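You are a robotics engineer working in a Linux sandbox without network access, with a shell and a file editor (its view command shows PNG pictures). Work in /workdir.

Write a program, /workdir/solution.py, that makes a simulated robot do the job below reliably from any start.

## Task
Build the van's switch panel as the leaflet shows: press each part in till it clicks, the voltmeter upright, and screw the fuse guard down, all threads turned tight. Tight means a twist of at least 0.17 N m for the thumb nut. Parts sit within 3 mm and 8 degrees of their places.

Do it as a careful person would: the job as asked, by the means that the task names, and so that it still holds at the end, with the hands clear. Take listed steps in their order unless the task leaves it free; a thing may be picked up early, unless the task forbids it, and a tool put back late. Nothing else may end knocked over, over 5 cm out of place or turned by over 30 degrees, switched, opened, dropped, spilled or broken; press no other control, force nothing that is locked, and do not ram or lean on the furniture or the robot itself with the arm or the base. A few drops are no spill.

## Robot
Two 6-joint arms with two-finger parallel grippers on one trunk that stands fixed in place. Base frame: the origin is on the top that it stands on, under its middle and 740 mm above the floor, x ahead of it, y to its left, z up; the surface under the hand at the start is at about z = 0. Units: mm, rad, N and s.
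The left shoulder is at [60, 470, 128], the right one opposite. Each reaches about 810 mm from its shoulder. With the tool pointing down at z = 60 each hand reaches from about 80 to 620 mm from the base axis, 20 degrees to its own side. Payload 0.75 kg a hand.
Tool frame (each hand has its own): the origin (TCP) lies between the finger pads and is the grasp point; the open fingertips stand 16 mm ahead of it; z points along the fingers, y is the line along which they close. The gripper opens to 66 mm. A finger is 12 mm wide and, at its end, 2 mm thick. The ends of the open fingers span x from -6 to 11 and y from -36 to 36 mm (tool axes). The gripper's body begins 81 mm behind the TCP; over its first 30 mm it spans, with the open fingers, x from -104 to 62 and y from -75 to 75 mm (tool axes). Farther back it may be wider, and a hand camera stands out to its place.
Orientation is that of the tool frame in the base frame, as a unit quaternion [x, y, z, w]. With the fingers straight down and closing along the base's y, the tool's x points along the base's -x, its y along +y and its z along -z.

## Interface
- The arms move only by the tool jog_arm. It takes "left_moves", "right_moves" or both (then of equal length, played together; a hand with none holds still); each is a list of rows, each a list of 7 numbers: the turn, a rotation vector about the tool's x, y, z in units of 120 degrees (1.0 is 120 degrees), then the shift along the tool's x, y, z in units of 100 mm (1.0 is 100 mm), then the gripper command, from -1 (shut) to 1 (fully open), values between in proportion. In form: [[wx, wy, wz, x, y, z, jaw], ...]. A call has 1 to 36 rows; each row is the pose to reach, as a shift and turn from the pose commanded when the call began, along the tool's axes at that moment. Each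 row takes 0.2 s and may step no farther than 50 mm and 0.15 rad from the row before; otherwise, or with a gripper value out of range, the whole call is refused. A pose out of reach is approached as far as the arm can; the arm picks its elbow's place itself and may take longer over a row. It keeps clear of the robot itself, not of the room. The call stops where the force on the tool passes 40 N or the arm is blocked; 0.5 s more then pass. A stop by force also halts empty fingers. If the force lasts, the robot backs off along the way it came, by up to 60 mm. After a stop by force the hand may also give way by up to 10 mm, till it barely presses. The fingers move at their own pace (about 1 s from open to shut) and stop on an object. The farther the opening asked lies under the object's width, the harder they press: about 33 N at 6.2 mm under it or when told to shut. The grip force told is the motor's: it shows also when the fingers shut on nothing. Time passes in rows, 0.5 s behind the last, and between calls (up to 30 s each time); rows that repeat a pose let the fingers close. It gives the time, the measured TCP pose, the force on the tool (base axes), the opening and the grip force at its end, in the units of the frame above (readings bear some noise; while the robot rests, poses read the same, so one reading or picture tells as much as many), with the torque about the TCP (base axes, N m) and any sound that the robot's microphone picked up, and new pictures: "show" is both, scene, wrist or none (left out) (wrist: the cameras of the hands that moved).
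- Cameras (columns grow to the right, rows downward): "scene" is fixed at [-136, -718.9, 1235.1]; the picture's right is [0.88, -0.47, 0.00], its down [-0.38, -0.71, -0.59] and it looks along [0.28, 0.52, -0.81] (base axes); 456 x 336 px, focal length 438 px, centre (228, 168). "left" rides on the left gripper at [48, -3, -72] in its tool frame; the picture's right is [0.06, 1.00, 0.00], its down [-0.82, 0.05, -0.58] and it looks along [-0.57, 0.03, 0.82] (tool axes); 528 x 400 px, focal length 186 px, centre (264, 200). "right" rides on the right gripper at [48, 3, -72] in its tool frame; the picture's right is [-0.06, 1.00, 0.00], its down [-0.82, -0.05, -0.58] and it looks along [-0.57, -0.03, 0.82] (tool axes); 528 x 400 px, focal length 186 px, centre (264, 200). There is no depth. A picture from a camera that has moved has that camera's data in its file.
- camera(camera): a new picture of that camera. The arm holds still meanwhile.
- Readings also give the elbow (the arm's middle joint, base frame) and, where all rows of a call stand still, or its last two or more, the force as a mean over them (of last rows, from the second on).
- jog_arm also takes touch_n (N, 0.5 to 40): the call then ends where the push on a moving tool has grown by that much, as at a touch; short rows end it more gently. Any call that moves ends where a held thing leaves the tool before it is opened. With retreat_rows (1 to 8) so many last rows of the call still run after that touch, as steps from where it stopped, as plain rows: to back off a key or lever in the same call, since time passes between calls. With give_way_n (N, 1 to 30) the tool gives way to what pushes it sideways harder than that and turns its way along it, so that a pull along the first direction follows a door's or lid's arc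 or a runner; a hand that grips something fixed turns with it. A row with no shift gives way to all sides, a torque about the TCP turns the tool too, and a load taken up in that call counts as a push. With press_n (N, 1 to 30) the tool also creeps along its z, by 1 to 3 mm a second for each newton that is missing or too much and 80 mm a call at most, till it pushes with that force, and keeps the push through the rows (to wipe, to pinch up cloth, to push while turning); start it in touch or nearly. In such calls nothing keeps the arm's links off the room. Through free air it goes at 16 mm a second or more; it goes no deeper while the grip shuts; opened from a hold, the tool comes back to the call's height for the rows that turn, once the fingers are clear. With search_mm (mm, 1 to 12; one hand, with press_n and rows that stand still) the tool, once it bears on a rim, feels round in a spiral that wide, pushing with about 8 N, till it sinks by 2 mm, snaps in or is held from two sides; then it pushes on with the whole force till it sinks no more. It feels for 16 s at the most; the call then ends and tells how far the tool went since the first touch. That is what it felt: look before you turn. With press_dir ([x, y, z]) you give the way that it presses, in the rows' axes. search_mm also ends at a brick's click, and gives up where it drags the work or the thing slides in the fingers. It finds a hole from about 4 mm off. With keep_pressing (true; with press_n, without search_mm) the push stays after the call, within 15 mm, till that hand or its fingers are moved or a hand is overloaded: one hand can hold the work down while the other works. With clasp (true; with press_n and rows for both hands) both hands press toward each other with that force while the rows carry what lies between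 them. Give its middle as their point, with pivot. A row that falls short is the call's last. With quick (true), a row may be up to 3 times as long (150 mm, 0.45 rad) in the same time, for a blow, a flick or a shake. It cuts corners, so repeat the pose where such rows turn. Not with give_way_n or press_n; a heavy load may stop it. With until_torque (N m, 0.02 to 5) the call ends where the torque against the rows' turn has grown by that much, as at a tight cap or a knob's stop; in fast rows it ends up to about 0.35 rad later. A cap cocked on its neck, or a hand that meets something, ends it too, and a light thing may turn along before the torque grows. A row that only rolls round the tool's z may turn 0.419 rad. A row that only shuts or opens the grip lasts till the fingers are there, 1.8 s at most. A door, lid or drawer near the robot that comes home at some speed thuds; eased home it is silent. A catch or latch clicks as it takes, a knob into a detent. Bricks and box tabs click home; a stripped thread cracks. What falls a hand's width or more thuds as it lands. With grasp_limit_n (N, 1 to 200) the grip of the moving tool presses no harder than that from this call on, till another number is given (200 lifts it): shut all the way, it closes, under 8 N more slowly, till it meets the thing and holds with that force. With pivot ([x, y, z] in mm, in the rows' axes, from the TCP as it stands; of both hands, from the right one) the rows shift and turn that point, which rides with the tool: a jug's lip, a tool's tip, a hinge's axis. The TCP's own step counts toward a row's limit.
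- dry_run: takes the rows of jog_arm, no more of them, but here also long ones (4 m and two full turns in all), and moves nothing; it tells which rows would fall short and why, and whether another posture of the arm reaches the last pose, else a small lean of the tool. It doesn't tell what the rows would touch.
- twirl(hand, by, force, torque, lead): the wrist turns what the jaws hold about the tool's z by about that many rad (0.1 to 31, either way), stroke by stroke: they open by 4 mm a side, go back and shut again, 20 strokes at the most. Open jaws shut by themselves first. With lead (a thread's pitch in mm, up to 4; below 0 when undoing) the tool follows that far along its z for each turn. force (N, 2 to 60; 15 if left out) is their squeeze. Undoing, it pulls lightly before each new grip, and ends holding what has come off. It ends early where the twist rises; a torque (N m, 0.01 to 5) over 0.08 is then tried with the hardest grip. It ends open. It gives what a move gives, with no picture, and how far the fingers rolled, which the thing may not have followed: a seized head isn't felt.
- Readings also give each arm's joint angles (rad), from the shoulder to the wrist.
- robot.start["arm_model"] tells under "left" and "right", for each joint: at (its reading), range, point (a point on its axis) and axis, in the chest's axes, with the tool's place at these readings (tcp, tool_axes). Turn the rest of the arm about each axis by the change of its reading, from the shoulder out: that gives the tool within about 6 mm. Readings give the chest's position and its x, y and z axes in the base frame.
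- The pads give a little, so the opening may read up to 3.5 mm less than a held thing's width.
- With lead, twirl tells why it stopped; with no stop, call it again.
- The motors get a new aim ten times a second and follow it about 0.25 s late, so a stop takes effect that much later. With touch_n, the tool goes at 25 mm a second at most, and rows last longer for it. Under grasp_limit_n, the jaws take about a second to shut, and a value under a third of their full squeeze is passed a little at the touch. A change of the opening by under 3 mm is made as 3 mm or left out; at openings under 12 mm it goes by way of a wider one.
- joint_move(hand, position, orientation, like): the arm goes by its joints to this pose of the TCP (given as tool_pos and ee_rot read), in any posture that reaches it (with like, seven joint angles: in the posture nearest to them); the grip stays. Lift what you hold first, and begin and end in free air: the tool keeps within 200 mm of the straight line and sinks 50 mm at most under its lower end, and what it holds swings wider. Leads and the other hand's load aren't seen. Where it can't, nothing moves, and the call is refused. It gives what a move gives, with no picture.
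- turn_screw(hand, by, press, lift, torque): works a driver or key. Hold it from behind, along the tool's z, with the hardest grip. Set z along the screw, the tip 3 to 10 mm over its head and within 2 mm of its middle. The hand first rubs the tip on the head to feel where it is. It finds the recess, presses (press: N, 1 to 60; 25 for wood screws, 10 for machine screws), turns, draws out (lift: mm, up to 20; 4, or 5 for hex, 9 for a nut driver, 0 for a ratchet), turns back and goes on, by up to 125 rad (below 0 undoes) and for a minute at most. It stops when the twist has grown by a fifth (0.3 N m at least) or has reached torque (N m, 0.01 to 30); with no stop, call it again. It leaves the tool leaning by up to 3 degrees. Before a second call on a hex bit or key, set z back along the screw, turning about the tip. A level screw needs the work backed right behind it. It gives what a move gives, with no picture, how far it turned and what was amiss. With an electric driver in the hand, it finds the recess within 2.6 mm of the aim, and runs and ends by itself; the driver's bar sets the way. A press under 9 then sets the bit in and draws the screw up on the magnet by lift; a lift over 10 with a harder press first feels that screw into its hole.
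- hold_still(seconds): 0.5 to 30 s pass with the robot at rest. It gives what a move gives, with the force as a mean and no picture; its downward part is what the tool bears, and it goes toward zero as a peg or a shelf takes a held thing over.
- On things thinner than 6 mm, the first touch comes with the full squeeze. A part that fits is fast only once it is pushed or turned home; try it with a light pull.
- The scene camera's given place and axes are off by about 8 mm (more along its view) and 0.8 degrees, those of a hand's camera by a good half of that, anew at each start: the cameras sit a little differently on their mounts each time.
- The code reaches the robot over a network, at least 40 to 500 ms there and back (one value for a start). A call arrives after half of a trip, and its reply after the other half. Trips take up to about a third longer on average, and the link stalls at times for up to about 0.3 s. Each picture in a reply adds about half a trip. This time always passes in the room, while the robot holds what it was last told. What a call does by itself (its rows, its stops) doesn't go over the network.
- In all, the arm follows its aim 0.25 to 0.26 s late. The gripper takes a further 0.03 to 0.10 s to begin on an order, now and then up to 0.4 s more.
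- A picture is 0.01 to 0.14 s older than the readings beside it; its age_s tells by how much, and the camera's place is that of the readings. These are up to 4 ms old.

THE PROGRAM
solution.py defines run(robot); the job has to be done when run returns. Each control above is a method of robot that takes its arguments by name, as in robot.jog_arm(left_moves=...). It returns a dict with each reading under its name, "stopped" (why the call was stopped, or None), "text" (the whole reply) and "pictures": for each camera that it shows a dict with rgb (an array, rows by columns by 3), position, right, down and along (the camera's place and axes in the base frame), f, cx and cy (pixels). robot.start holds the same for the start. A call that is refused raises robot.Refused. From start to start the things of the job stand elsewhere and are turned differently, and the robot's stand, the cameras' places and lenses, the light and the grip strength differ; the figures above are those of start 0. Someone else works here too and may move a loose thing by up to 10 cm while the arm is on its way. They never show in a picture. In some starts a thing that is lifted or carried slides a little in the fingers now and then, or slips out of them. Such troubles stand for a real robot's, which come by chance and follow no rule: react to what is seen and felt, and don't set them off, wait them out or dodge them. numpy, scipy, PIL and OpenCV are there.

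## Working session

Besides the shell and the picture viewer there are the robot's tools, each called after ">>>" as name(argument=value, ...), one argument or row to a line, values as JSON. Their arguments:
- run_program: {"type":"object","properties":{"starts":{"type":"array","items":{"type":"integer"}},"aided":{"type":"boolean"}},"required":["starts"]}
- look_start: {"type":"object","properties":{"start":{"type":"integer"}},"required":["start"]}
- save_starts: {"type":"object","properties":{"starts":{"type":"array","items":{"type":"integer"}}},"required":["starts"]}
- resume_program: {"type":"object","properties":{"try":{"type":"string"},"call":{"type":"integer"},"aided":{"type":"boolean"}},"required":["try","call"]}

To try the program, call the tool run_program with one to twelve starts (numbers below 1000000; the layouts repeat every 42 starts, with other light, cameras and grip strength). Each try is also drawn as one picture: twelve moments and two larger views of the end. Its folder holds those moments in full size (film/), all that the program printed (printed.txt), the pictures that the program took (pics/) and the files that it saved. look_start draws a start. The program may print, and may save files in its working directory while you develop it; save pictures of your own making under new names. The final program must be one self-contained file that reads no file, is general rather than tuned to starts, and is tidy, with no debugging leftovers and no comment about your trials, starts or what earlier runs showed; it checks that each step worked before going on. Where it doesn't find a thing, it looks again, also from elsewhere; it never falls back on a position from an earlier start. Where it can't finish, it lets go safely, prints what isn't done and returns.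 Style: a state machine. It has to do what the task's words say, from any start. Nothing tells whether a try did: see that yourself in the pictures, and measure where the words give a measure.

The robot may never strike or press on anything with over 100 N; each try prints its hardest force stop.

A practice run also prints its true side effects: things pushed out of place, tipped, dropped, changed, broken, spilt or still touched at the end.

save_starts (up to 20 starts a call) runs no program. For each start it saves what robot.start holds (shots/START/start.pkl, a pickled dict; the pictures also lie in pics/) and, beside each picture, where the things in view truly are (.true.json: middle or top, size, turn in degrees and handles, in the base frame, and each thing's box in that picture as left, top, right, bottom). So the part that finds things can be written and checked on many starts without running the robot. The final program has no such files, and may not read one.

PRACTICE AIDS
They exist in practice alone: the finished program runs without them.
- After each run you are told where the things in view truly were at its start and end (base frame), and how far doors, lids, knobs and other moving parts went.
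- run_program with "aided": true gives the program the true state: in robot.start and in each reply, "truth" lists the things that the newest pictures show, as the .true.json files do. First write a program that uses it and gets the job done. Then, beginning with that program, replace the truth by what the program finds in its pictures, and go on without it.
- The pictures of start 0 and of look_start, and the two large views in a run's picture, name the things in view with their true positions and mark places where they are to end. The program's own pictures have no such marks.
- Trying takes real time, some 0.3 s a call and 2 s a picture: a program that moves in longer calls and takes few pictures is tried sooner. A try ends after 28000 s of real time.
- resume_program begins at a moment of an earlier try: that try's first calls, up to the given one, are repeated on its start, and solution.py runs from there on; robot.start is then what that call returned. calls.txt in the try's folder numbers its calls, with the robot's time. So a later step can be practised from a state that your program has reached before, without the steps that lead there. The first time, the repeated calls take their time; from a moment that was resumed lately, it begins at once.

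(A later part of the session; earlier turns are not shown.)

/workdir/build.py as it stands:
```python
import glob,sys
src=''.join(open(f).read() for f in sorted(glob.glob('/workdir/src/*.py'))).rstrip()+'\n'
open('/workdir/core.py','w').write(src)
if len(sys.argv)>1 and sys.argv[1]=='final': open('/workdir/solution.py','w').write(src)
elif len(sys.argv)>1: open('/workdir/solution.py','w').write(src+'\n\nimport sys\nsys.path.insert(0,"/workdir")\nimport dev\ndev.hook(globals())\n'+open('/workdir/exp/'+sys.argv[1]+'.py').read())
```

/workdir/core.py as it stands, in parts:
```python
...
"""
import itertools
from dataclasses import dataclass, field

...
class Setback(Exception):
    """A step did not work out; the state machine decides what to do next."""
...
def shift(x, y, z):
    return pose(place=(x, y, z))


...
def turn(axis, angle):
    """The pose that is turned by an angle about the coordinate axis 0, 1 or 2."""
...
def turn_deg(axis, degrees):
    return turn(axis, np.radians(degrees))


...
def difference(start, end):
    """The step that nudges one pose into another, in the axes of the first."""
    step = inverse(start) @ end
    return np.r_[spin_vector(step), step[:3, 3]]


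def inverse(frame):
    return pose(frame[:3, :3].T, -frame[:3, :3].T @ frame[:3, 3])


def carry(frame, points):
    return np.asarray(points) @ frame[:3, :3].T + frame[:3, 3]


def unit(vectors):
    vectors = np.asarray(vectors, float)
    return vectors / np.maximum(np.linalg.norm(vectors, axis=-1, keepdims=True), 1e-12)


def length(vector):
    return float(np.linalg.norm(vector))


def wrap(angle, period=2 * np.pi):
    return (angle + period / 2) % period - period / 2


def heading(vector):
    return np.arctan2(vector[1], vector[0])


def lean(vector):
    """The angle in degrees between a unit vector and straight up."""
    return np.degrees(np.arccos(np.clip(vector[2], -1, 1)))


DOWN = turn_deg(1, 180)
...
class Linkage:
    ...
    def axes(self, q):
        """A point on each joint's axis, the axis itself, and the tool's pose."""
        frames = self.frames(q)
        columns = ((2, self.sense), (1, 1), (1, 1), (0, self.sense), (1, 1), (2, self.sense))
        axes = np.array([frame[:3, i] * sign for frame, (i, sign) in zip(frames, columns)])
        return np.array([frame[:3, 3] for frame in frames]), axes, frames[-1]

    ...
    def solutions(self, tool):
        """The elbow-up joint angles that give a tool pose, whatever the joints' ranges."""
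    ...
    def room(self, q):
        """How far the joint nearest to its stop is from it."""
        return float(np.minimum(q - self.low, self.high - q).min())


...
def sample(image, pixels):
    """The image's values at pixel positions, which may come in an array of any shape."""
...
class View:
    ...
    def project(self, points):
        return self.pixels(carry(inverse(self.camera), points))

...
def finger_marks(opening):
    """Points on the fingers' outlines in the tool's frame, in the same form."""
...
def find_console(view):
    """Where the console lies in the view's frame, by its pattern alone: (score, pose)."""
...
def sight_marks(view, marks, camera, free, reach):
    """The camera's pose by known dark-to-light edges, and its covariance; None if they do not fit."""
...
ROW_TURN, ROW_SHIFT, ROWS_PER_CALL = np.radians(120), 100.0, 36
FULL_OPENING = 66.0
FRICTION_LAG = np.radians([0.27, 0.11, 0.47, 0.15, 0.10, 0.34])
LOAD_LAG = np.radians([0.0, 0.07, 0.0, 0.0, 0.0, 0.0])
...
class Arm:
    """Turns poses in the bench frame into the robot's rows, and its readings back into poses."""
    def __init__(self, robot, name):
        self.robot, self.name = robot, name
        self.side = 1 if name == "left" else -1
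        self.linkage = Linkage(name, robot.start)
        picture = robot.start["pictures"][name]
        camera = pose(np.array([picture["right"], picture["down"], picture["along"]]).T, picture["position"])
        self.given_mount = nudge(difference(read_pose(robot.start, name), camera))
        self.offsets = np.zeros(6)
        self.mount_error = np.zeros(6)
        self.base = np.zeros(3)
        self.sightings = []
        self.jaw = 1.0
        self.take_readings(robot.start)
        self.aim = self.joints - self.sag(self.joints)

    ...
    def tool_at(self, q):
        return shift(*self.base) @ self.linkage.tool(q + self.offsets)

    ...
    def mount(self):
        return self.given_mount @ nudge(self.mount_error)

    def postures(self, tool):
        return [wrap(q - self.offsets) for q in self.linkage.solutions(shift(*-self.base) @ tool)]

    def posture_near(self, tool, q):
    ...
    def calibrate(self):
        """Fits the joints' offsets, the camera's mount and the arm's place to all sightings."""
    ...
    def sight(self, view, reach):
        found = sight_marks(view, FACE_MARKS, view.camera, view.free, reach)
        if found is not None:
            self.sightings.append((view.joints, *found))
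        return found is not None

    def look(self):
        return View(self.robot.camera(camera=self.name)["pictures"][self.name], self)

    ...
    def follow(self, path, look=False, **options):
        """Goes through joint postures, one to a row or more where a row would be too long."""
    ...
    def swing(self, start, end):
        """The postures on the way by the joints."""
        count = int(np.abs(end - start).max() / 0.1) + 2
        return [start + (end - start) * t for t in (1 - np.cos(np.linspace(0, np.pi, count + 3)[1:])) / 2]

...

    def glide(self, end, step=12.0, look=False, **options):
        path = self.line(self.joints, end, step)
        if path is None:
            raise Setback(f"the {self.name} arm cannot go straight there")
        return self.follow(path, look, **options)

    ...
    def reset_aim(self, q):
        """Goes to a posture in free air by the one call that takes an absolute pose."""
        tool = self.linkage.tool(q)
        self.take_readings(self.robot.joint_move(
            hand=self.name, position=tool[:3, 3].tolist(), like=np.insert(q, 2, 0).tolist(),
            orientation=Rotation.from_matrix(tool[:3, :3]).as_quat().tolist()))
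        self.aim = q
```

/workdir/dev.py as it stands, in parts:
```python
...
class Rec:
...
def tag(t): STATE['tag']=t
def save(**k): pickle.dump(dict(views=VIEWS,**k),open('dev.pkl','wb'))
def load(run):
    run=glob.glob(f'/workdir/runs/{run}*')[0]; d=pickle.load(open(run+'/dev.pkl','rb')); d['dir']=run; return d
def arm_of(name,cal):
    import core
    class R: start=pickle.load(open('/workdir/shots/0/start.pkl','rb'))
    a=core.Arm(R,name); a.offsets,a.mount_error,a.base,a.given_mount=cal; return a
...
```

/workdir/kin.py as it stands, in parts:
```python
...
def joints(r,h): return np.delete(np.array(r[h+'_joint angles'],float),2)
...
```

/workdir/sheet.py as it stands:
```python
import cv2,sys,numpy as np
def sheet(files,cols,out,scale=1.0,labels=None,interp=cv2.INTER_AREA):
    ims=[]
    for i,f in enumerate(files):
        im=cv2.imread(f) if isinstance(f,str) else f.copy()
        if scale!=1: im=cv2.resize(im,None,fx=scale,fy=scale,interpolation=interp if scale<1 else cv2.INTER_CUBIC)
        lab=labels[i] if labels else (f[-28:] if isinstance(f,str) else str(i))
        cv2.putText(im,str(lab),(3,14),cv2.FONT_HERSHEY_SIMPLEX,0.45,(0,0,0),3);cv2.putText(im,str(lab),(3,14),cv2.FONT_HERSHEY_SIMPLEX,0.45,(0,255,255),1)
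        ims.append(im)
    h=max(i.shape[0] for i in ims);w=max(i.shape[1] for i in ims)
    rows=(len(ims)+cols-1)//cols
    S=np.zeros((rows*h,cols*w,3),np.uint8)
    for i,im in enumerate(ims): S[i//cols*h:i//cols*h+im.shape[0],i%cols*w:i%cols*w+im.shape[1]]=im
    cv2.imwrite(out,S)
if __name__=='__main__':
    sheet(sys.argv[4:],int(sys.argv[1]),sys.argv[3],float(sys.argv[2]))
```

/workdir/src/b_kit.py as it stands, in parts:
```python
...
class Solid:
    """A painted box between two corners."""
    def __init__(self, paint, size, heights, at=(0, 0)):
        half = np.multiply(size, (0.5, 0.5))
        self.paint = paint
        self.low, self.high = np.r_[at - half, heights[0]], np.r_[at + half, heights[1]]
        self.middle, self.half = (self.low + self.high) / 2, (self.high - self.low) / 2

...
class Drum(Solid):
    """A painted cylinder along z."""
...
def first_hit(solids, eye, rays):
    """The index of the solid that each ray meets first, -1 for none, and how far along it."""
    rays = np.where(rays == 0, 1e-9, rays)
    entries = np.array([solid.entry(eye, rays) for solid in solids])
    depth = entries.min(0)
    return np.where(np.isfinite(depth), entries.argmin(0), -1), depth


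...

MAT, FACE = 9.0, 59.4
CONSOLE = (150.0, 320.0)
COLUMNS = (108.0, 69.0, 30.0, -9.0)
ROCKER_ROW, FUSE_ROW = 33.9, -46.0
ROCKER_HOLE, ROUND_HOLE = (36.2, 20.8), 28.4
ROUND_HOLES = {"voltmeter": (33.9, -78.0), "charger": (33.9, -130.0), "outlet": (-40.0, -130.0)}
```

View /workdir/view/a.png

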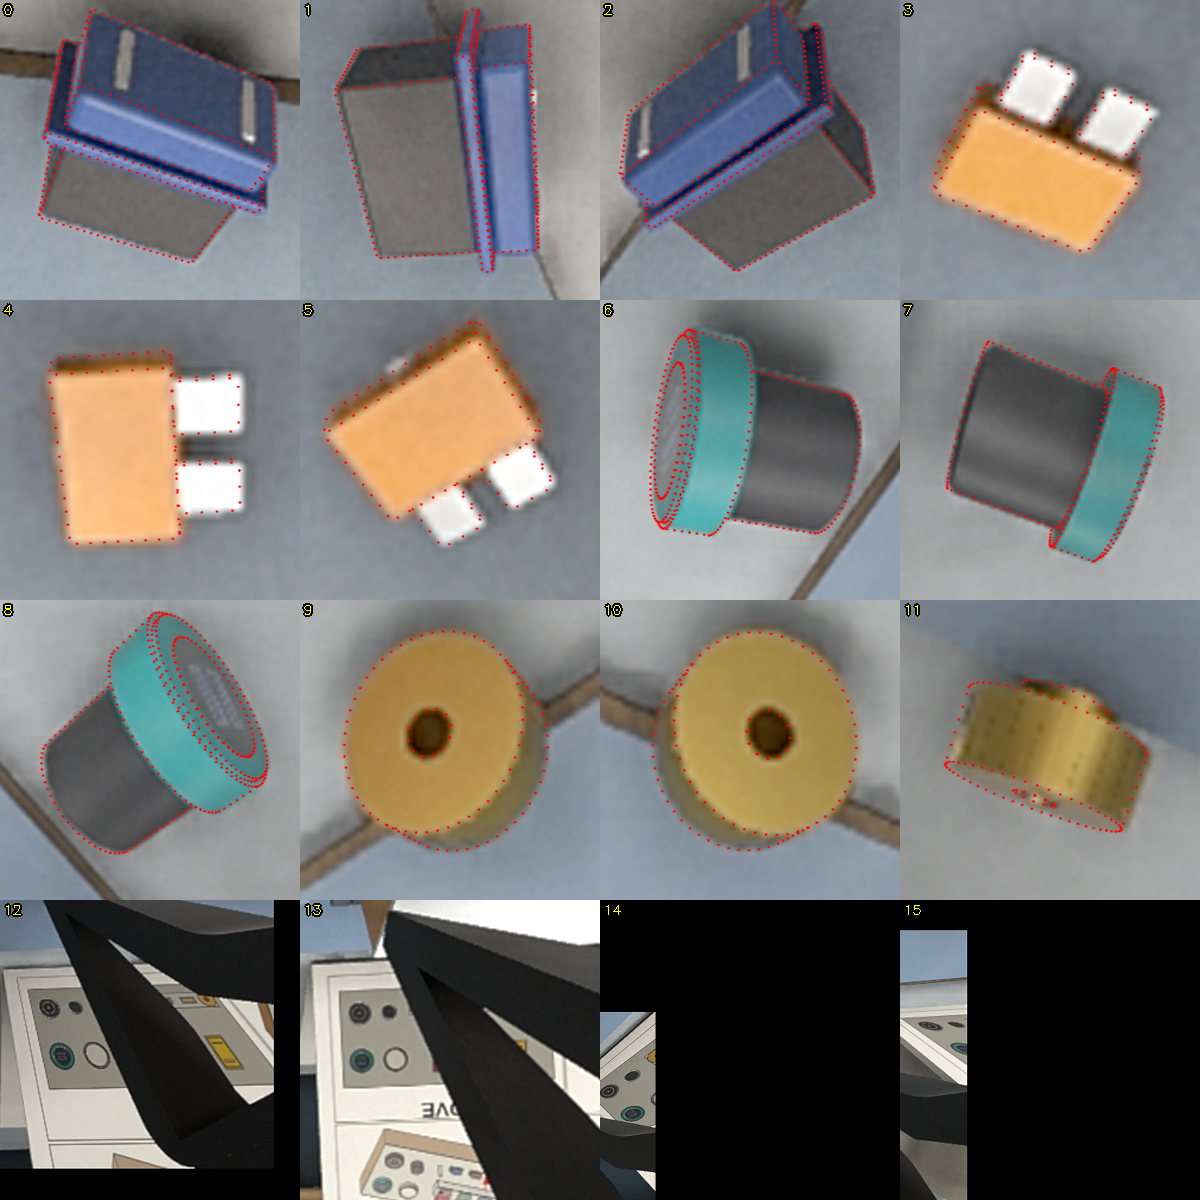

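```bash
cd /workdir && git mv src/c_view.py src/d_view.py 2>/dev/null || mv src/c_view.py src/d_view.py
python3 - <<'E'
s=open('src/b_kit.py').read()
s=s[:s.index("MAT, FACE =")]+'''MAT, FACE = 9.0, 59.4
CONSOLE = (150.0, 320.0)
COLUMNS = (108.0, 69.0, 30.0, -9.0)
ROCKER_ROW, FUSE_ROW = 33.9, -46.0
ROCKER_HOLE, ROUND_HOLE = (36.2, 20.8), 28.4
ROUND_HOLES = {"voltmeter": (33.9, -78.0), "charger": (33.9, -130.0), "outlet": (-40.0, -130.0)}
SHAFT, STUDS = (-40.0, -86.0), ((-46.0, 141.0), (-46.0, -42.0))


@dataclass(eq=False)
class Part:
    """A part of the kit. Its own z points up when it is seated, its x along its longer side."""
    name: str
    kind: str
    solids: list
    seat: np.ndarray
    place: np.ndarray = None
    done: bool = False

    @property
    def round(self):
        return isinstance(self.solids[0], Drum)

    @property
    def paints(self):
        return sorted({solid.paint for solid in self.solids})

    @property
    def half(self):
        return np.max([solid.high for solid in self.solids], axis=0)

    def bodies(self, place=None):
        return [(self.place if place is None else place, solid) for solid in self.solids]


def discs(height, *layers):
    return [Drum(paint, size, (height - 0.1, height + 0.02 * (i + 1))) for i, (paint, size) in enumerate(layers)]


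def kit():
    """The parts in the leaflet's order."""
    parts = []
    for colour, y in zip(("yellow", "blue", "green", "red"), COLUMNS):
        solids = [Solid("black", (35.0, 20.2), (-17, 5)), Solid(colour, (43.2, 24), (5, 7.3)),
                  Solid(colour, (36.6, 19.4), (7.3, 16.6))]
        parts.append(Part(colour + " rocker", "rocker", solids, shift(ROCKER_ROW, y, FACE - 5)))
    tops = {"voltmeter": [("steel", 33.4), ("white", 31)], "charger": [("teal", 33.4), ("black", 25)],
            "outlet": [("black", 33.4), ("white", 21.3), ("black", 18.2), ("brass", 4)]}
    for name, ((bezel, size), *layers) in tops.items():
        solids = [Drum("black", 27.7, (-17, 6.5)), Drum(bezel, 35.6, (6.5, 15.6)), Drum(bezel, size, (15.6, 16.7))]
        parts.append(Part(name, "module", solids + discs(16.7, *layers), shift(*ROUND_HOLES[name], FACE - 6.5)))
    solids = [Drum("black", 24, (-8, 7)), Drum("black", 22.6, (7, 8))]
    parts.append(Part("knob", "knob", solids, shift(*SHAFT, FACE + 12)))
    for colour, y in zip(("orange", "red", "brown", "blue"), COLUMNS):
        solids = [Solid(colour, (18.9, 4.7), (-2.7, 9.5))]
        solids += [Solid("steel", (5.3, 0.8), (-9.5, -2.7), (x, 0)) for x in (-4.55, 4.55)]
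        parts.append(Part(colour + " fuse", "fuse", solids, shift(FUSE_ROW, y, FACE + 4) @ turn_deg(2, 90)))
    seat = shift(*np.mean(STUDS, axis=0), FACE + 9) @ turn_deg(2, 90)
    parts.append(Part("guard", "guard", [Solid("clear", (205, 26), (-9, 9))], seat))
    for name, stud in zip(("left nut", "right nut"), STUDS):
        solids = [Drum("brass", 25, (-3.5, 6.5)), Drum("brass", 12, (-6.5, -3.5)), *discs(6.5, ("hole", 6))]
        parts.append(Part(name, "nut", solids, shift(*stud, FACE + 12)))
    return parts


def furniture(robot_foot):
    """All that stands fixed on the bench, as (pose, solid)."""
    solids = [Solid("table", (800, 1150), (-50, 0), (-100, 0)),
              Solid("wood", (280, 860), (0, MAT - 0.1), (-10, 0)), Solid("mat", (280, 860), (MAT - 0.1, MAT), (-10, 0)),
              Solid("wood", CONSOLE, (MAT, FACE - 3)), Solid("white", CONSOLE, (FACE - 3, FACE)),
              Solid("any", (19, 191), (MAT, 17), (0.2, 310)),
              Drum("any", 12, (FACE, FACE + 3), SHAFT), Drum("any", 6, (FACE, FACE + 14), SHAFT)]
    solids += [Drum("any", 6, (FACE, 80), stud) for stud in STUDS]
    solids += [Solid("any", (11, 25), (FACE, FACE + 3), (FUSE_ROW, y)) for y in COLUMNS]
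    solids += [Solid("black", (26, 26), (MAT, MAT + 14), (69 * i, 154 * j)) for i in (-1, 1) for j in (-1, 1)]
    bodies = [(np.eye(4), solid) for solid in solids]
    bodies.append((shift(148, 15, 0) @ turn_deg(1, 30), Solid("any", (140, 500), (0, 320), (70, 0))))
    foot = shift(*robot_foot[:2], 0)
    bodies.append((foot, Drum("any", 150, (0, 600))))
    bodies += [(foot, Drum("any", 130, (0, 160), (60, 470 * side))) for side in (-1, 1)]
    return bodies


'''
s=s.replace("self.low, self.high = np.r_[at - half, heights[0]], np.r_[at + half, heights[1]]","self.low, self.high = np.r_[np.subtract(at, half), heights[0]], np.r_[at + half, heights[1]]")
open('src/b_kit.py','w').write(s)
E
cat > src/c_scene.py <<'E'
# ----------------------------------------------------------------------------------------------
# What is in the way
# ----------------------------------------------------------------------------------------------

FULL_OPENING, FINGERTIP, PAD_MIDDLE = 66.0, 16.0, 3.0
SIDE_MARGIN = 1.5


def finger_balls():
    """Balls (x, y, z, radius) that cover the finger on the +y side, with y counted from its pad."""
    balls = []
    for back in (0, 3, 6, 10, 15, 21, 28, 36, 46, 58, 72, 86):
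        taper = min(back, 55)
        for x in np.linspace(-2.4 - 0.36 * taper, 8.2 + 0.26 * taper, 4):
            balls += [(x, y, FINGERTIP - back, 0.07 * back) for y in (0.1 * taper, 2.2 + 0.38 * back)]
    return np.array(balls)


def body_balls():
    """Balls that cover the gripper's body, its camera and the wrist, in the tool's frame."""
    blocks = (((-24, 20), (-67, 67), (-92, -89)), ((52, 54), (0, 0), (-86, -80)),
              ((-96, -30), (-15, 15), (-122, -89)))
    balls = [(*point, 16) for block in blocks
             for point in itertools.product(*(np.linspace(a, b, int((b - a) / 16) + 2) for a, b in block))]
    return np.unique(balls + [(0, 0, z, 55) for z in (-140, -170, -200)], axis=0)


FINGER_BALLS, BODY_BALLS = finger_balls(), body_balls()


def finger_pair(opening):
    finger = FINGER_BALLS + (0, opening / 2, 0, 0)
    return np.vstack([finger, finger * (1, -1, 1, 1)])


def moved(frame, balls):
    return np.c_[carry(frame, balls[:, :3]), balls[:, 3]]


class Scene:
    """Placed solids, to keep clear of and to see things against."""

    def __init__(self, bodies):
        self.bodies = bodies
        self.axes = np.array([place[:3, :3] for place, _ in bodies])
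        self.middles = np.array([carry(place, solid.middle) for place, solid in bodies])
        self.round = np.array([isinstance(solid, Drum) for _, solid in bodies])
        self.halves = np.array([solid.half for _, solid in bodies]) + SIDE_MARGIN * (abs(self.axes[:, 2]) < 0.9)

    def gaps(self, points, chosen):
        local = abs(np.matmul(points - self.middles[chosen, None], self.axes[chosen]))
        drums = self.round[chosen]
        local[drums, :, 0], local[drums, :, 1] = np.hypot(local[drums, :, 0], local[drums, :, 1]), -1e3
        beyond = local - self.halves[chosen, None]
        return np.sqrt((np.maximum(beyond, 0) ** 2).sum(2)) + np.minimum(beyond.max(2), 0)

    def slack(self, balls, enough=20.0):
        """The least gap between any ball and any solid, up to what is enough."""
        middle = balls[:, :3].mean(0, keepdims=True)
        extent = (np.linalg.norm(balls[:, :3] - middle, axis=1) + balls[:, 3]).max()
        near = np.flatnonzero(self.gaps(middle, np.arange(len(self.bodies)))[:, 0] < extent + enough)
        return float((self.gaps(balls[:, :3], near) - balls[:, 3]).min(initial=enough))

    def depths(self, eye, rays):
        """How far along each ray each solid begins."""
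        return np.array([first_hit([solid], carry(inverse(place), eye), rays @ place[:3, :3])[1]
                         for place, solid in self.bodies])

    def floor(self, x, y):
        """The height of the topmost surface at a place."""
        return 400 - float(self.depths(np.array([x, y, 400.0]), np.array([[0.0, 0.0, -1.0]])).min(initial=400))


E
python3 - <<'E'
s=open('/workdir/src/f_arm.py').read()
s=s.replace("FULL_OPENING = 66.0\n","")
s=s.replace('''    def look(self):''','''    def find_finger_roll(self, views):
        """Sets the last joint's offset so that the fingertips in the pictures lie along the tool's y."""
        blend = copy.copy(views[0])
        blend.rgb = np.mean([view.rgb for view in views], axis=0)
        found = sight_marks(blend, finger_marks(blend.opening), self.mount(), np.ones_like(blend.free), 10)
        if found is None:
            raise Setback(f"the {self.name} camera does not show the fingers where they belong")
        tips = np.array([(PAD_MIDDLE, side * blend.opening / 2, FINGERTIP) for side in (-1, 1)])
        eye, rays = self.mount()[:3, 3], carry(inverse(found[0]), tips) @ self.mount()[:3, :3].T
        tips = eye + rays * (FINGERTIP - eye[2]) / rays[:, 2:]
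        roll = heading(tips[1] - tips[0]) - np.pi / 2
        self.finger_check = tips.mean(0), length(tips[1] - tips[0])
        self.offsets[5] += self.linkage.sense * roll
        self.mount_error = difference(self.given_mount, turn(2, -roll) @ self.mount())

    def look(self):''')
s=s.replace('''    def postures(self, tool):
        return [wrap(q - self.offsets) for q in self.linkage.solutions(shift(*-self.base) @ tool)]
''','''    def posture(self, tool):
        """The joint angles for a tool pose, with the wrist bent the usual way; None if out of range."""
        for q in self.linkage.solutions(shift(*-self.base) @ tool)[:1]:
            q = wrap(q - self.offsets)
            if self.linkage.room(q) > 0.06 and q[4] > 0.25:
                return q
        return None
''')
s=s.replace('''    def glide(self''','''    def slack(self, scene, q, opening=None, enough=20.0):
        """The least gap between the scene and the forearm, the hand and what it holds."""
        frames = [shift(*self.base) @ frame for frame in self.linkage.frames(q + self.offsets)]
        fingers = finger_pair(self.opening if opening is None else opening)
        forearm = np.array([(x, 0, 0, 50) for x in range(0, 300, 50)])
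        groups = (moved(frames[-1], np.vstack([fingers, self.load])), moved(frames[-1], BODY_BALLS),
                  moved(frames[2], forearm))
        return min(scene.slack(group, enough) for group in groups)

    def travel(self, scene, goal, look=False):
        """Goes to a posture by the joints, with the shoulder raised as far as the way needs it."""
        wanted = min(self.slack(scene, self.joints), self.slack(scene, goal), 18.0) - 3
        for rise in (0, 0.12, 0.25, 0.4, 0.6):
            up = np.array([0, -rise, 0, 0, 0, 0])
            stops = [self.joints, self.joints + up, goal + up, goal] if rise else [self.joints, goal]
            path = [q for start, end in itertools.pairwise(stops) for q in self.swing(start, end)]
            checked = [start + (end - start) * t for start, end in itertools.pairwise([self.joints] + path)
                       for t in (0.5, 1)]
            if all(self.linkage.room(q) > 0 and self.slack(scene, q) >= wanted for q in checked):
                return self.follow(path, look)
        raise Setback(f"the {self.name} arm finds no free way")

    def glide(self''')
s=s.replace("        self.jaw = 1.0\n","        self.jaw = 1.0\n        self.load = np.zeros((0, 4))\n")
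open('/workdir/src/f_arm.py','w').write(s)
s=open('/workdir/src/a_base.py').read()
s=s.replace("import itertools\n","import copy\nimport itertools\n"); open('/workdir/src/a_base.py','w').write(s)
E
cat > src/g_look.py <<'E'
# ----------------------------------------------------------------------------------------------
# Where to look from
# ----------------------------------------------------------------------------------------------

PARK = (-110, 400, 230)
CALIBRATION_VIEWS = ((90, 155, 0, 0, 0), (60, 145, 60, 0, 20), (60, 145, -60, 0, -15), (60, 135, -120, 25, 0),
                     (40, 130, -90, 40, 0), (100, 135, 0, 25, 25), (130, 135, 30, -20, 0),
                     (90, 135, 90, 0, -20), (90, 130, -30, 10, -30))


def leaning(towards, degrees, yaw):
    """The tool's axes when it points down, turned by a yaw and leant so that the hand lies to one side."""
    return turn_deg(2, towards) @ turn_deg(1, degrees) @ turn_deg(2, yaw - towards) @ DOWN


def park_posture(arm):
    return arm.posture(shift(*np.multiply(PARK, (1, arm.side, 1))) @ DOWN)


def calibrate_on_console(arm):
    """Finds the console from above, then looks at it from many postures to learn the arm's errors."""
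    views = []
    for x, y in ((-20, 90), (-50, 40), (-20, 160)):
        view = arm.follow(arm.swing(arm.joints, arm.posture(shift(x, arm.side * y, 230) @ DOWN)), look=True)
        score, console = find_console(view)
        view.camera = inverse(console) @ view.camera
        views.append(view)
        if score > 0.4 and arm.sight(view, 14):
            arm.base = arm.base - console[:3, 3]
            arm.calibrate()
            break
    else:
        raise Setback(f"the {arm.name} camera does not find the console")
    for y, z, yaw, sideways, ahead in CALIBRATION_VIEWS:
        q = arm.posture(shift(-15, arm.side * y, z) @ turn_deg(0, -arm.side * sideways) @ turn_deg(1, ahead)
                        @ turn_deg(2, arm.side * yaw) @ DOWN)
        if q is not None:
            views.append(arm.follow(arm.swing(arm.joints, q), look=True))
            if arm.sight(views[-1], 14 if len(arm.sightings) < 4 else 6):
                arm.calibrate()
    if len(arm.sightings) < 6:
        raise Setback(f"the {arm.name} camera saw the console too seldom to rely on it")
    arm.find_finger_roll(views)
    return views


def survey_postures(arm):
    """Postures from which the camera sees each spot on this arm's side of the bench twice or more."""
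    stands = ((-130, 60, 0), (-150, 260, 0), (-130, 470, 0), (-30, 330, 90), (20, 480, 0), (30, 300, 0),
              (-10, 400, -90), (-130, 200, -90))
    return [q for x, y, yaw in stands
            if (q := arm.posture(shift(x, arm.side * y, 190) @ turn_deg(2, arm.side * yaw) @ DOWN)) is not None]


def close_postures(arm, scene, spot, count, distance=55.0):
    """Postures from which the camera sees a spot between the fingers, from well spread directions."""
    options = []
    leans = [(0, 0)] + list(itertools.product(range(0, 360, 60), (18, 36)))
    for (towards, degrees), back in itertools.product(leans, (distance, distance + 35)):
        if len(options) > 14 and degrees != 18:
            continue
        for yaw in range(0, 360, 30):
            tool = shift(*spot) @ leaning(towards, degrees, yaw) @ shift(10, 0, -back)
            q = arm.posture(tool)
            if q is not None and abs(q[5]) < 2.8 and arm.slack(scene, q, FULL_OPENING) > 10:
                eye = (tool @ arm.mount())[:3, 3]
                low = spot + [(x, y, -3) for x in (-12, 12) for y in (-12, 12)]
                hidden = (scene.depths(eye, low - eye).min(0) < 0.88).mean()
                cost = 0.004 * degrees + 0.004 * (back - distance) + hidden + 0.02 * abs(lean(unit(eye - spot)) - 28)
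                options.append((cost, unit(eye - spot), q))
    chosen = []
    while options and len(chosen) < count:
        chosen.append(min(options, key=lambda option: option[0] + 0.02 * abs(option[2] - arm.joints).sum()
                          - min([0.7] + [length(option[1] - other[1]) for other in chosen])))
        options = [option for option in options if option is not chosen[-1]]
    return sorted((q for _, _, q in chosen), key=lambda q: q[5] * (1 if arm.joints[5] < 0 else -1))


E
cat > exp/common.py <<'E'
def startup(robot):
    arms={n:Arm(robot,n) for n in('left','right')}
    for a in arms.values():
        a.base=np.array([-340.,0,0]); a.reset_aim(park_posture(a))
    for a in arms.values():
        dev.tag('cal'); calibrate_on_console(a); a.follow(a.swing(a.joints,park_posture(a)))
        dev.log(a.name,len(a.sightings),np.degrees(a.offsets),np.degrees(a.mount_error[:3]),a.mount_error[3:],a.base,a.finger_check)
    return arms
def cals(arms): return {n:(a.offsets,a.mount_error,a.base,a.given_mount) for n,a in arms.items()}
E
cat >> dev.py <<'E'
def log(*a): print(*a,file=open('log.txt','a'))
E
cat > exp/data.py <<'E'
exec(open('/workdir/exp/common.py').read())
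def run(robot):
    robot=dev.Rec(robot); arms=startup(robot); L,R=arms['left'],arms['right']
    O=np.array([340,round((-L.base[1]+20)/50)*50-20,0]); scene=Scene(furniture(-O)); seen={}
    try:
        for a in(L,R):
            dev.tag('survey')
            for q in survey_postures(a):
                a.travel(scene,q,True)
                for t in dev.STATE['truth']:
                    if 'switch' not in t['name']: seen[t['name'],tuple(t['centre'])]=t
            for k,t in list(seen.items()):
                c=np.array(t['centre'])-O
                if (c[1]>0)!=(a is L) or t.get('got'): continue
                t['got']=1; dev.tag((t['name'],c,t['yaw'],t['tilt']))
                for spot in ([c] if t['name']!='fuse guard' else [carry(shift(*c)@turn_deg(2,t['yaw']),(x,0,0)) for x in(-80,80)]):
                    qs=close_postures(a,scene,spot,3)
                    if len(qs)<3: dev.log('few',t['name'],spot,len(qs))
                    for q in qs:
                        try: a.travel(scene,q,True)
                        except Setback as e: dev.log(e,t['name'],spot)
            a.travel(scene,park_posture(a))
    finally: dev.save(cal=cals(arms),O=O,things=list(seen.values()))
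E
python3 build.py data; python3 - <<'E'
import dev,time,numpy as np
from core import *
d=dev.load('010'); a=dev.arm_of('left',d['cal']['left']); sc=Scene(furniture(a.base)); a.joints=park_posture(a)
t=time.time(); print([round(a.slack(sc,q)) for q in survey_postures(a)],time.time()-t,len(FINGER_BALLS),len(BODY_BALLS))
for spot in[(-144,291,21),(-160,450,17),(140,240,3),(-100,-100,20),(0,180,12)]:
    t=time.time(); qs=close_postures(a,sc,np.array(spot,float),3); print(np.array([(a.tool_at(q)@a.mount())[:3,3]-spot for q in qs]).round().tolist(),time.time()-t)
E
```

```text
[20, 20, 20, 20, 20, 20, 20, 20] 0.0028808116912841797 96 159
[[4.0, -57.0, 126.0], [-51.0, 25.0, 126.0], [47.0, 31.0, 126.0]] 0.16127991676330566
[[69.0, -47.0, 110.0], [-28.0, -65.0, 119.0], [36.0, 57.0, 121.0]] 0.09720778465270996
[[-67.0, 3.0, 121.0], [22.0, 74.0, 152.0], [36.0, -31.0, 130.0]] 0.11901473999023438
[[-67.0, 3.0, 121.0], [-69.0, 57.0, 105.0], [22.0, 74.0, 152.0]] 0.060845136642456055
[[-47.0, -31.0, 161.0], [-4.0, 57.0, 126.0], [72.0, -12.0, 154.0]] 0.13605904579162598
```

>>> run_program(
  starts=[1,10],
  aided=true,
)

```text
start 1: the program crashed; ended at 476 s after 96 calls; force stops 0; side effects: none; picture: runs/011_start1/film.png
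truly, at the start (base frame, mm): fuse guard middle [442.0, -312.0, 18.0], turned -86.0 degrees; rocker module middle [410.0, 210.0, 21.0], turned -28.0 degrees; rocker module middle [259.0, 283.0, 21.0], turned -152.0 degrees; rocker module middle [434.0, 378.0, 21.0], turned -58.0 degrees; rocker module middle [176.0, 376.0, 17.0], turned 167.0 degrees; blade fuse middle [306.0, 172.0, 12.0], turned 28.0 degrees; blade fuse middle [442.0, 280.0, 12.0], turned -68.0 degrees; blade fuse middle [384.0, 315.0, 12.0], turned 68.0 degrees; blade fuse middle [223.0, 102.0, 12.0], turned 82.0 degrees; voltmeter middle [346.0, -271.0, 26.0], turned -28.0 degrees; charging module middle [231.0, -81.0, 26.0], turned -173.0 degrees; outlet module middle [287.0, -392.0, 26.0], turned -21.0 degrees; dimmer knob middle [168.0, -293.0, 12.0], turned -88.0 degrees; thumb nut middle [244.0, -235.0, 16.0], turned 23.0 degrees; thumb nut middle [376.0, -456.0, 12.0], turned -7.0 degrees; switch console middle [340.0, -20.0, 45.0], turned -90.0 degrees
truly, at the end (base frame, mm): fuse guard middle [442.0, -312.0, 18.0], turned -86.0 degrees; rocker module middle [457.0, 220.0, 21.0], turned -50.0 degrees; rocker module middle [259.0, 283.0, 21.0], turned -152.0 degrees; rocker module middle [434.0, 378.0, 21.0], turned -58.0 degrees; rocker module middle [176.0, 376.0, 17.0], turned 167.0 degrees; blade fuse middle [306.0, 172.0, 12.0], turned 28.0 degrees; blade fuse middle [442.0, 280.0, 12.0], turned -68.0 degrees; blade fuse middle [377.0, 255.0, 12.0], turned 69.0 degrees; blade fuse middle [223.0, 102.0, 12.0], turned 82.0 degrees; voltmeter middle [346.0, -271.0, 26.0], turned -28.0 degrees; charging module middle [231.0, -81.0, 26.0], turned -173.0 degrees; outlet module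 middle [287.0, -392.0, 26.0], turned -21.0 degrees; dimmer knob middle [168.0, -293.0, 12.0], turned -88.0 degrees; thumb nut middle [244.0, -235.0, 16.0], turned 23.0 degrees; thumb nut middle [376.0, -456.0, 12.0], turned -8.0 degrees; orange t-shirt middle [398.0, -757.0, 32.0], its own corners (two of the hem, then the upper outer ends) [[337.0, -761.0, 2.0], [390.0, -755.0, 1.0], [431.0, -858.0, 1.0], [347.0, -682.0, 1.0]], the middle of its top edge [481.0, -766.0, 3.0], 18% lying open
Traceback (most recent call last):
  File "solution.py", line 926, in run
    t['got']=1; dev.tag((t['name'],c,t['yaw'],t['tilt']))
                                     ~^^^^^^^
KeyError: 'yaw'

start 10: the program crashed; ended at 464 s after 93 calls; force stops 0; side effects: none; picture: runs/011_start10/film.png
truly, at the start (base frame, mm): fuse guard middle [368.0, -497.0, 18.0], turned 124.0 degrees; rocker module middle [229.0, -8.0, 21.0], turned -12.0 degrees; rocker module middle [192.0, 194.0, 20.0], turned 100.0 degrees; rocker module middle [433.0, 338.0, 21.0], turned -48.0 degrees; rocker module middle [213.0, 125.0, 21.0], turned 37.0 degrees; blade fuse middle [173.0, 24.0, 3.0], turned 119.0 degrees; blade fuse middle [375.0, 357.0, 12.0], turned -64.0 degrees; blade fuse middle [447.0, 255.0, 12.0], turned 32.0 degrees; blade fuse middle [222.0, 55.0, 12.0], turned -102.0 degrees; voltmeter middle [219.0, -72.0, 26.0], turned -174.0 degrees; charging module middle [206.0, -472.0, 26.0], turned -37.0 degrees; outlet module middle [210.0, -357.0, 26.0], turned 160.0 degrees; dimmer knob middle [264.0, -398.0, 17.0], turned 93.0 degrees; thumb nut middle [482.0, -350.0, 12.0], turned 94.0 degrees; thumb nut middle [235.0, -174.0, 16.0], turned -93.0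 degrees; switch console middle [340.0, -70.0, 45.0], turned -90.0 degrees
truly, at the end (base frame, mm): fuse guard middle [368.0, -497.0, 18.0], turned 124.0 degrees; rocker module middle [229.0, -8.0, 21.0], turned -12.0 degrees; rocker module middle [192.0, 194.0, 20.0], turned 100.0 degrees; rocker module middle [433.0, 338.0, 21.0], turned -48.0 degrees; rocker module middle [213.0, 125.0, 21.0], turned 37.0 degrees; blade fuse middle [173.0, 24.0, 3.0], turned 119.0 degrees; blade fuse middle [222.0, 55.0, 12.0], turned -102.0 degrees; voltmeter middle [219.0, -72.0, 26.0], turned -174.0 degrees; charging module middle [206.0, -472.0, 26.0], turned -37.0 degrees; outlet module middle [210.0, -357.0, 26.0], turned 160.0 degrees; dimmer knob middle [264.0, -398.0, 17.0], turned 93.0 degrees; thumb nut middle [482.0, -350.0, 12.0], turned 94.0 degrees; thumb nut middle [235.0, -174.0, 16.0], turned -93.0 degrees; switch console middle [340.0, -70.0, 45.0], turned -90.0 degrees; switch kit board middle [330.0, -70.0, 11.0], turned -90.0 degrees; switch panel leaflet middle [588.0, -48.0, 133.0], turned -89.0 degrees
Traceback (most recent call last):
  File "solution.py", line 926, in run
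    t['got']=1; dev.tag((t['name'],c,t['yaw'],t['tilt']))
                                     ~^^^^^^^
KeyError: 'yaw'
```

```bash
cd /workdir && cat runs/011*/log.txt; sed -i "s/if 'switch' not in t\['name'\]:/if 'switch' not in t['name'] and 'shirt' not in t['name'] and 'yaw' in t and t['centre'][1]>-600 and t['centre'][2]<45:/" exp/data.py; python3 build.py data; python3 - <<'E'
import dev,cv2,numpy as np
from sheet import sheet
d=dev.load('011_start1'); ims=[]
for v in d['views']:
    if v['tag']=='survey': ims.append(cv2.imread(f"{d['dir']}/v/{v['id']:03d}.png")[:300])
sheet(ims,4,'view/a.png',.72)
E
```

```text
left 10 [ 1.03 -0.03  0.21 -3.66 -1.17 -3.48] [-0.26 -0.42  0.43] [-5.47 -1.69 -7.43] [-343.91   16.65    5.4 ] (array([ 3.95,  0.03, 16.  ]), 64.2757297151545)
right 10 [ 0.71 -0.43  0.22 -1.23  1.31 -0.41] [ 0.28 -0.16 -0.33] [ 1.42  2.49 -0.38] [-332.84   20.11    4.56] (array([ 3.96,  0.08, 16.  ]), 64.54515290961557)
left 9 [-0.83  0.1  -0.02  1.79  1.08 -2.57] [-0.5   0.17  0.06] [-2.51 -2.35 -4.54] [-338.65   70.98    5.92] (array([ 3.83, -0.02, 16.  ]), 64.56055650076264)
right 10 [ 0.8   0.13 -0.26 -2.43  1.61 -1.06] [-0.15  0.44 -0.35] [-1.77  1.14  2.58] [-335.69   72.44    4.85] (array([ 4.06,  0.12, 16.  ]), 64.32386620814306)
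the left arm finds no free way blade fuse [-167.   94.    3.]
the left arm finds no free way blade fuse [-167.   94.    3.]
```

View /workdir/view/a.png

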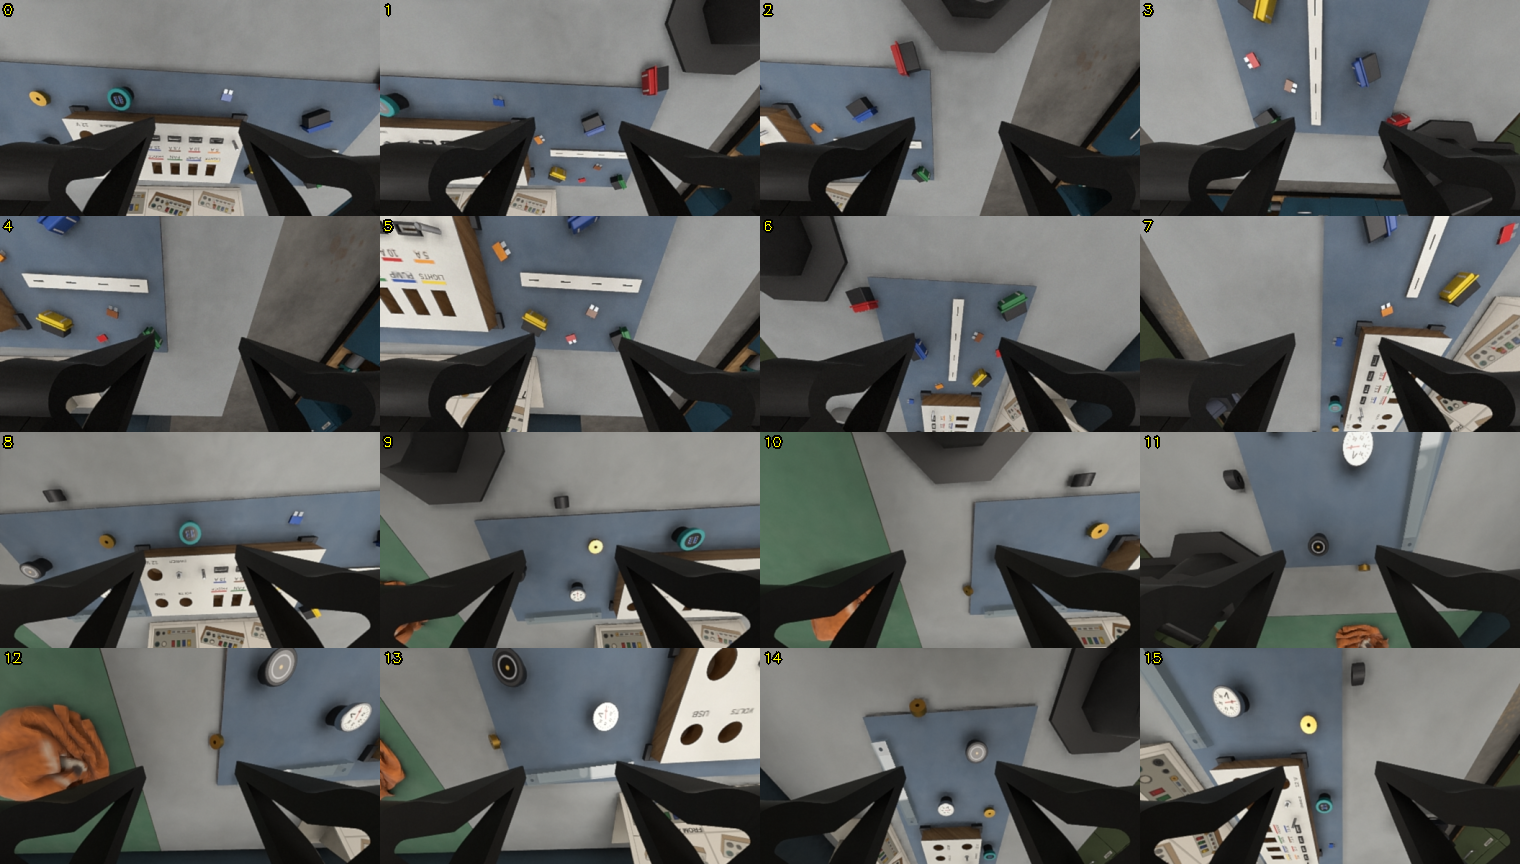

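```bash
cd /workdir && cat > t6.py <<'E'
import dev,cv2,numpy as np,sys
from core import *
from sheet import sheet
ims=[]
for r in('011_start1/','011_start10'):
    d=dev.load(r.rstrip('/') if r[-1]!='/' else r[:-1]+'') if r[-1]!='/' else None
    if d is None:
        import pickle; d=pickle.load(open('runs/011_start1/dev.pkl','rb')); d['dir']='runs/011_start1'
    X,Y=np.meshgrid(np.arange(380,-420,-2.),np.arange(700,-700,-2.),indexing='ij'); P=np.stack([X,Y,0*X],-1); st=[];cnt=0
    for v in d['views']:
        if v['tag']=='survey':
            V=dev.view(d,v['id']); px=V.project(P); f=sample(V.free,px)>.9; im=sample(V.rgb,px); z=(V.camera[2,3]/np.linalg.norm(P-V.camera[:3,3],axis=-1)); st.append((im,f*z**8)); cnt=cnt+(f&(z>.7))
    W=sum(w for _,w in st); im=(sum(i*w[...,None] for i,w in st)/(W[...,None]+1e-9)).astype(np.uint8)[...,::-1].copy()
    im[(abs(wrap(X,100))<1)&(abs(wrap(Y,8))<1)|(abs(wrap(Y,100))<1)&(abs(wrap(X,8))<1)]=(0,0,255); ims.append(im)
ims.append((cnt.clip(0,4)*60).astype(np.uint8)[...,None].repeat(3,2)); ims[-1][(abs(wrap(X,100))<1)|(abs(wrap(Y,100))<1)]=(0,0,255)
sheet(ims,2,'view/a.png')
E
sed -i 's#run=glob.glob(f./workdir/runs/{run}\*.)\[0\]#run=sorted(glob.glob(f"/workdir/runs/{run}*"))[0]#' dev.py; python3 t6.py
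```

```text
(no output)
```

View /workdir/view/a.png

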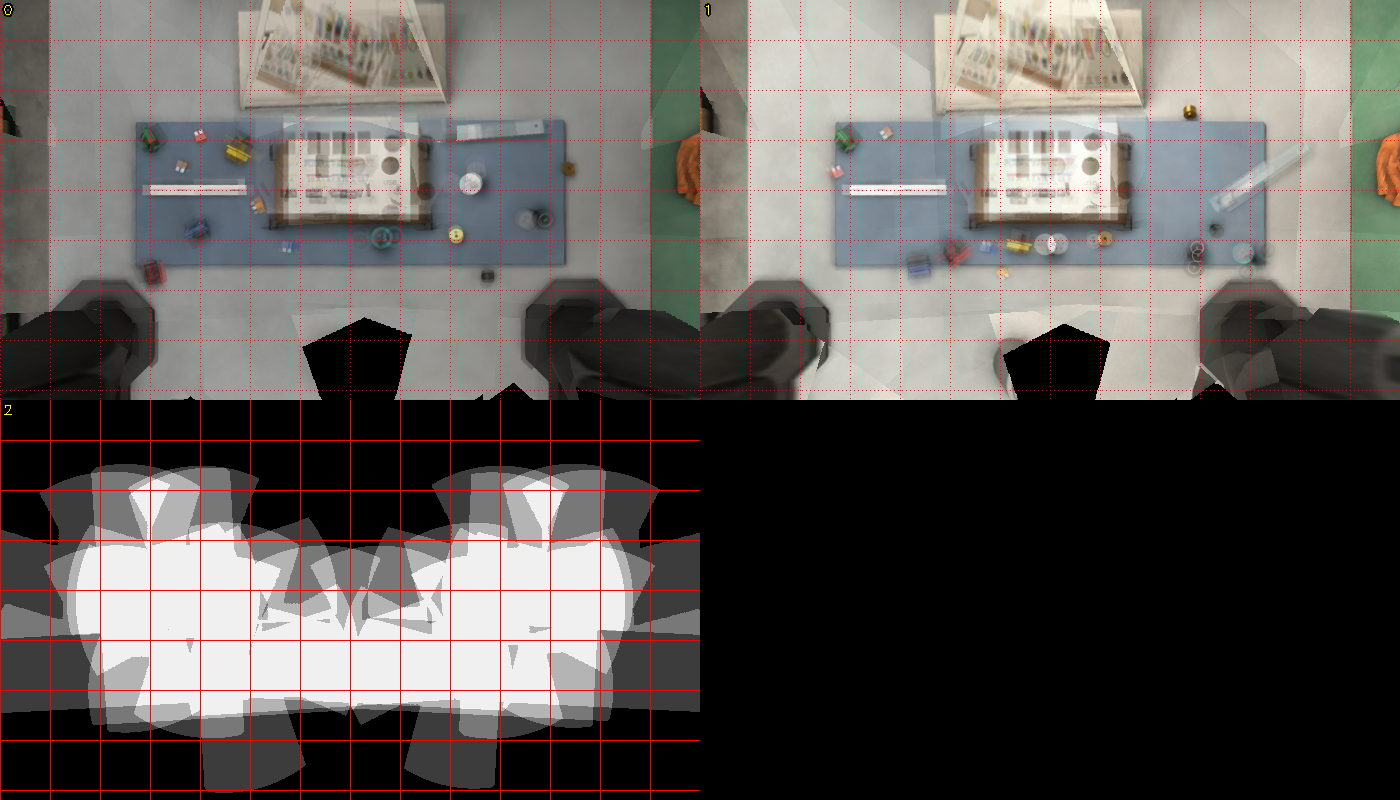

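```bash
cd /workdir && python3 - <<'E'
s=open('src/b_kit.py').read()
s=s.replace('Solid("table", (800, 1150), (-50, 0), (-100, 0))','Solid("table", (760, 1190), (-50, 0))')
s=s.replace('''    bodies.append((foot, Drum("any", 150, (0, 600))))
    bodies += [(foot, Drum("any", 130, (0, 160), (60, 470 * side))) for side in (-1, 1)]
''','''    bodies += [(foot, Drum("any", 110, (0, 30))), (foot, Drum("any", 60, (0, 600)))]
    bodies += [(foot, Drum("black", size, (0, height), (60, 470 * side)))
               for size, height in ((200, 20), (150, 160)) for side in (-1, 1)]
''')
open('src/b_kit.py','w').write(s)
s=open('src/g_look.py').read()
s=s.replace("(-10, 400, -90), (-130, 200, -90))","(90, 420, 0), (-10, 400, -90), (-130, 200, -90), (30, 90, 0))")
open('src/g_look.py','w').write(s)
E
python3 build.py data; python3 - <<'E'
import dev,time,numpy as np
from core import *
d=dev.load('011_start10'); a=dev.arm_of('left',d['cal']['left']); sc=Scene(furniture(a.base)); a.joints=park_posture(a)
qs=close_postures(a,sc,np.array([-167,94,3.]),3); a.follow=lambda p,l:len(p)
for q in qs: print(q,a.slack(sc,q),a.travel(sc,q)); a.joints=q
print([round(a.slack(sc,q)) for q in survey_postures(a)])
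E
```

```text
[ 1.36  0.48  1.49 -0.03  1.16  2.43] 20.0 20
[ 1.36  0.43  1.56 -0.03  1.13  0.86] 20.0 19
[ 1.32  0.44  1.54 -0.03  1.14 -1.27] 20.0 25
[20, 20, 20, 20, 20, 20, 20, 20, 20, 20]
```

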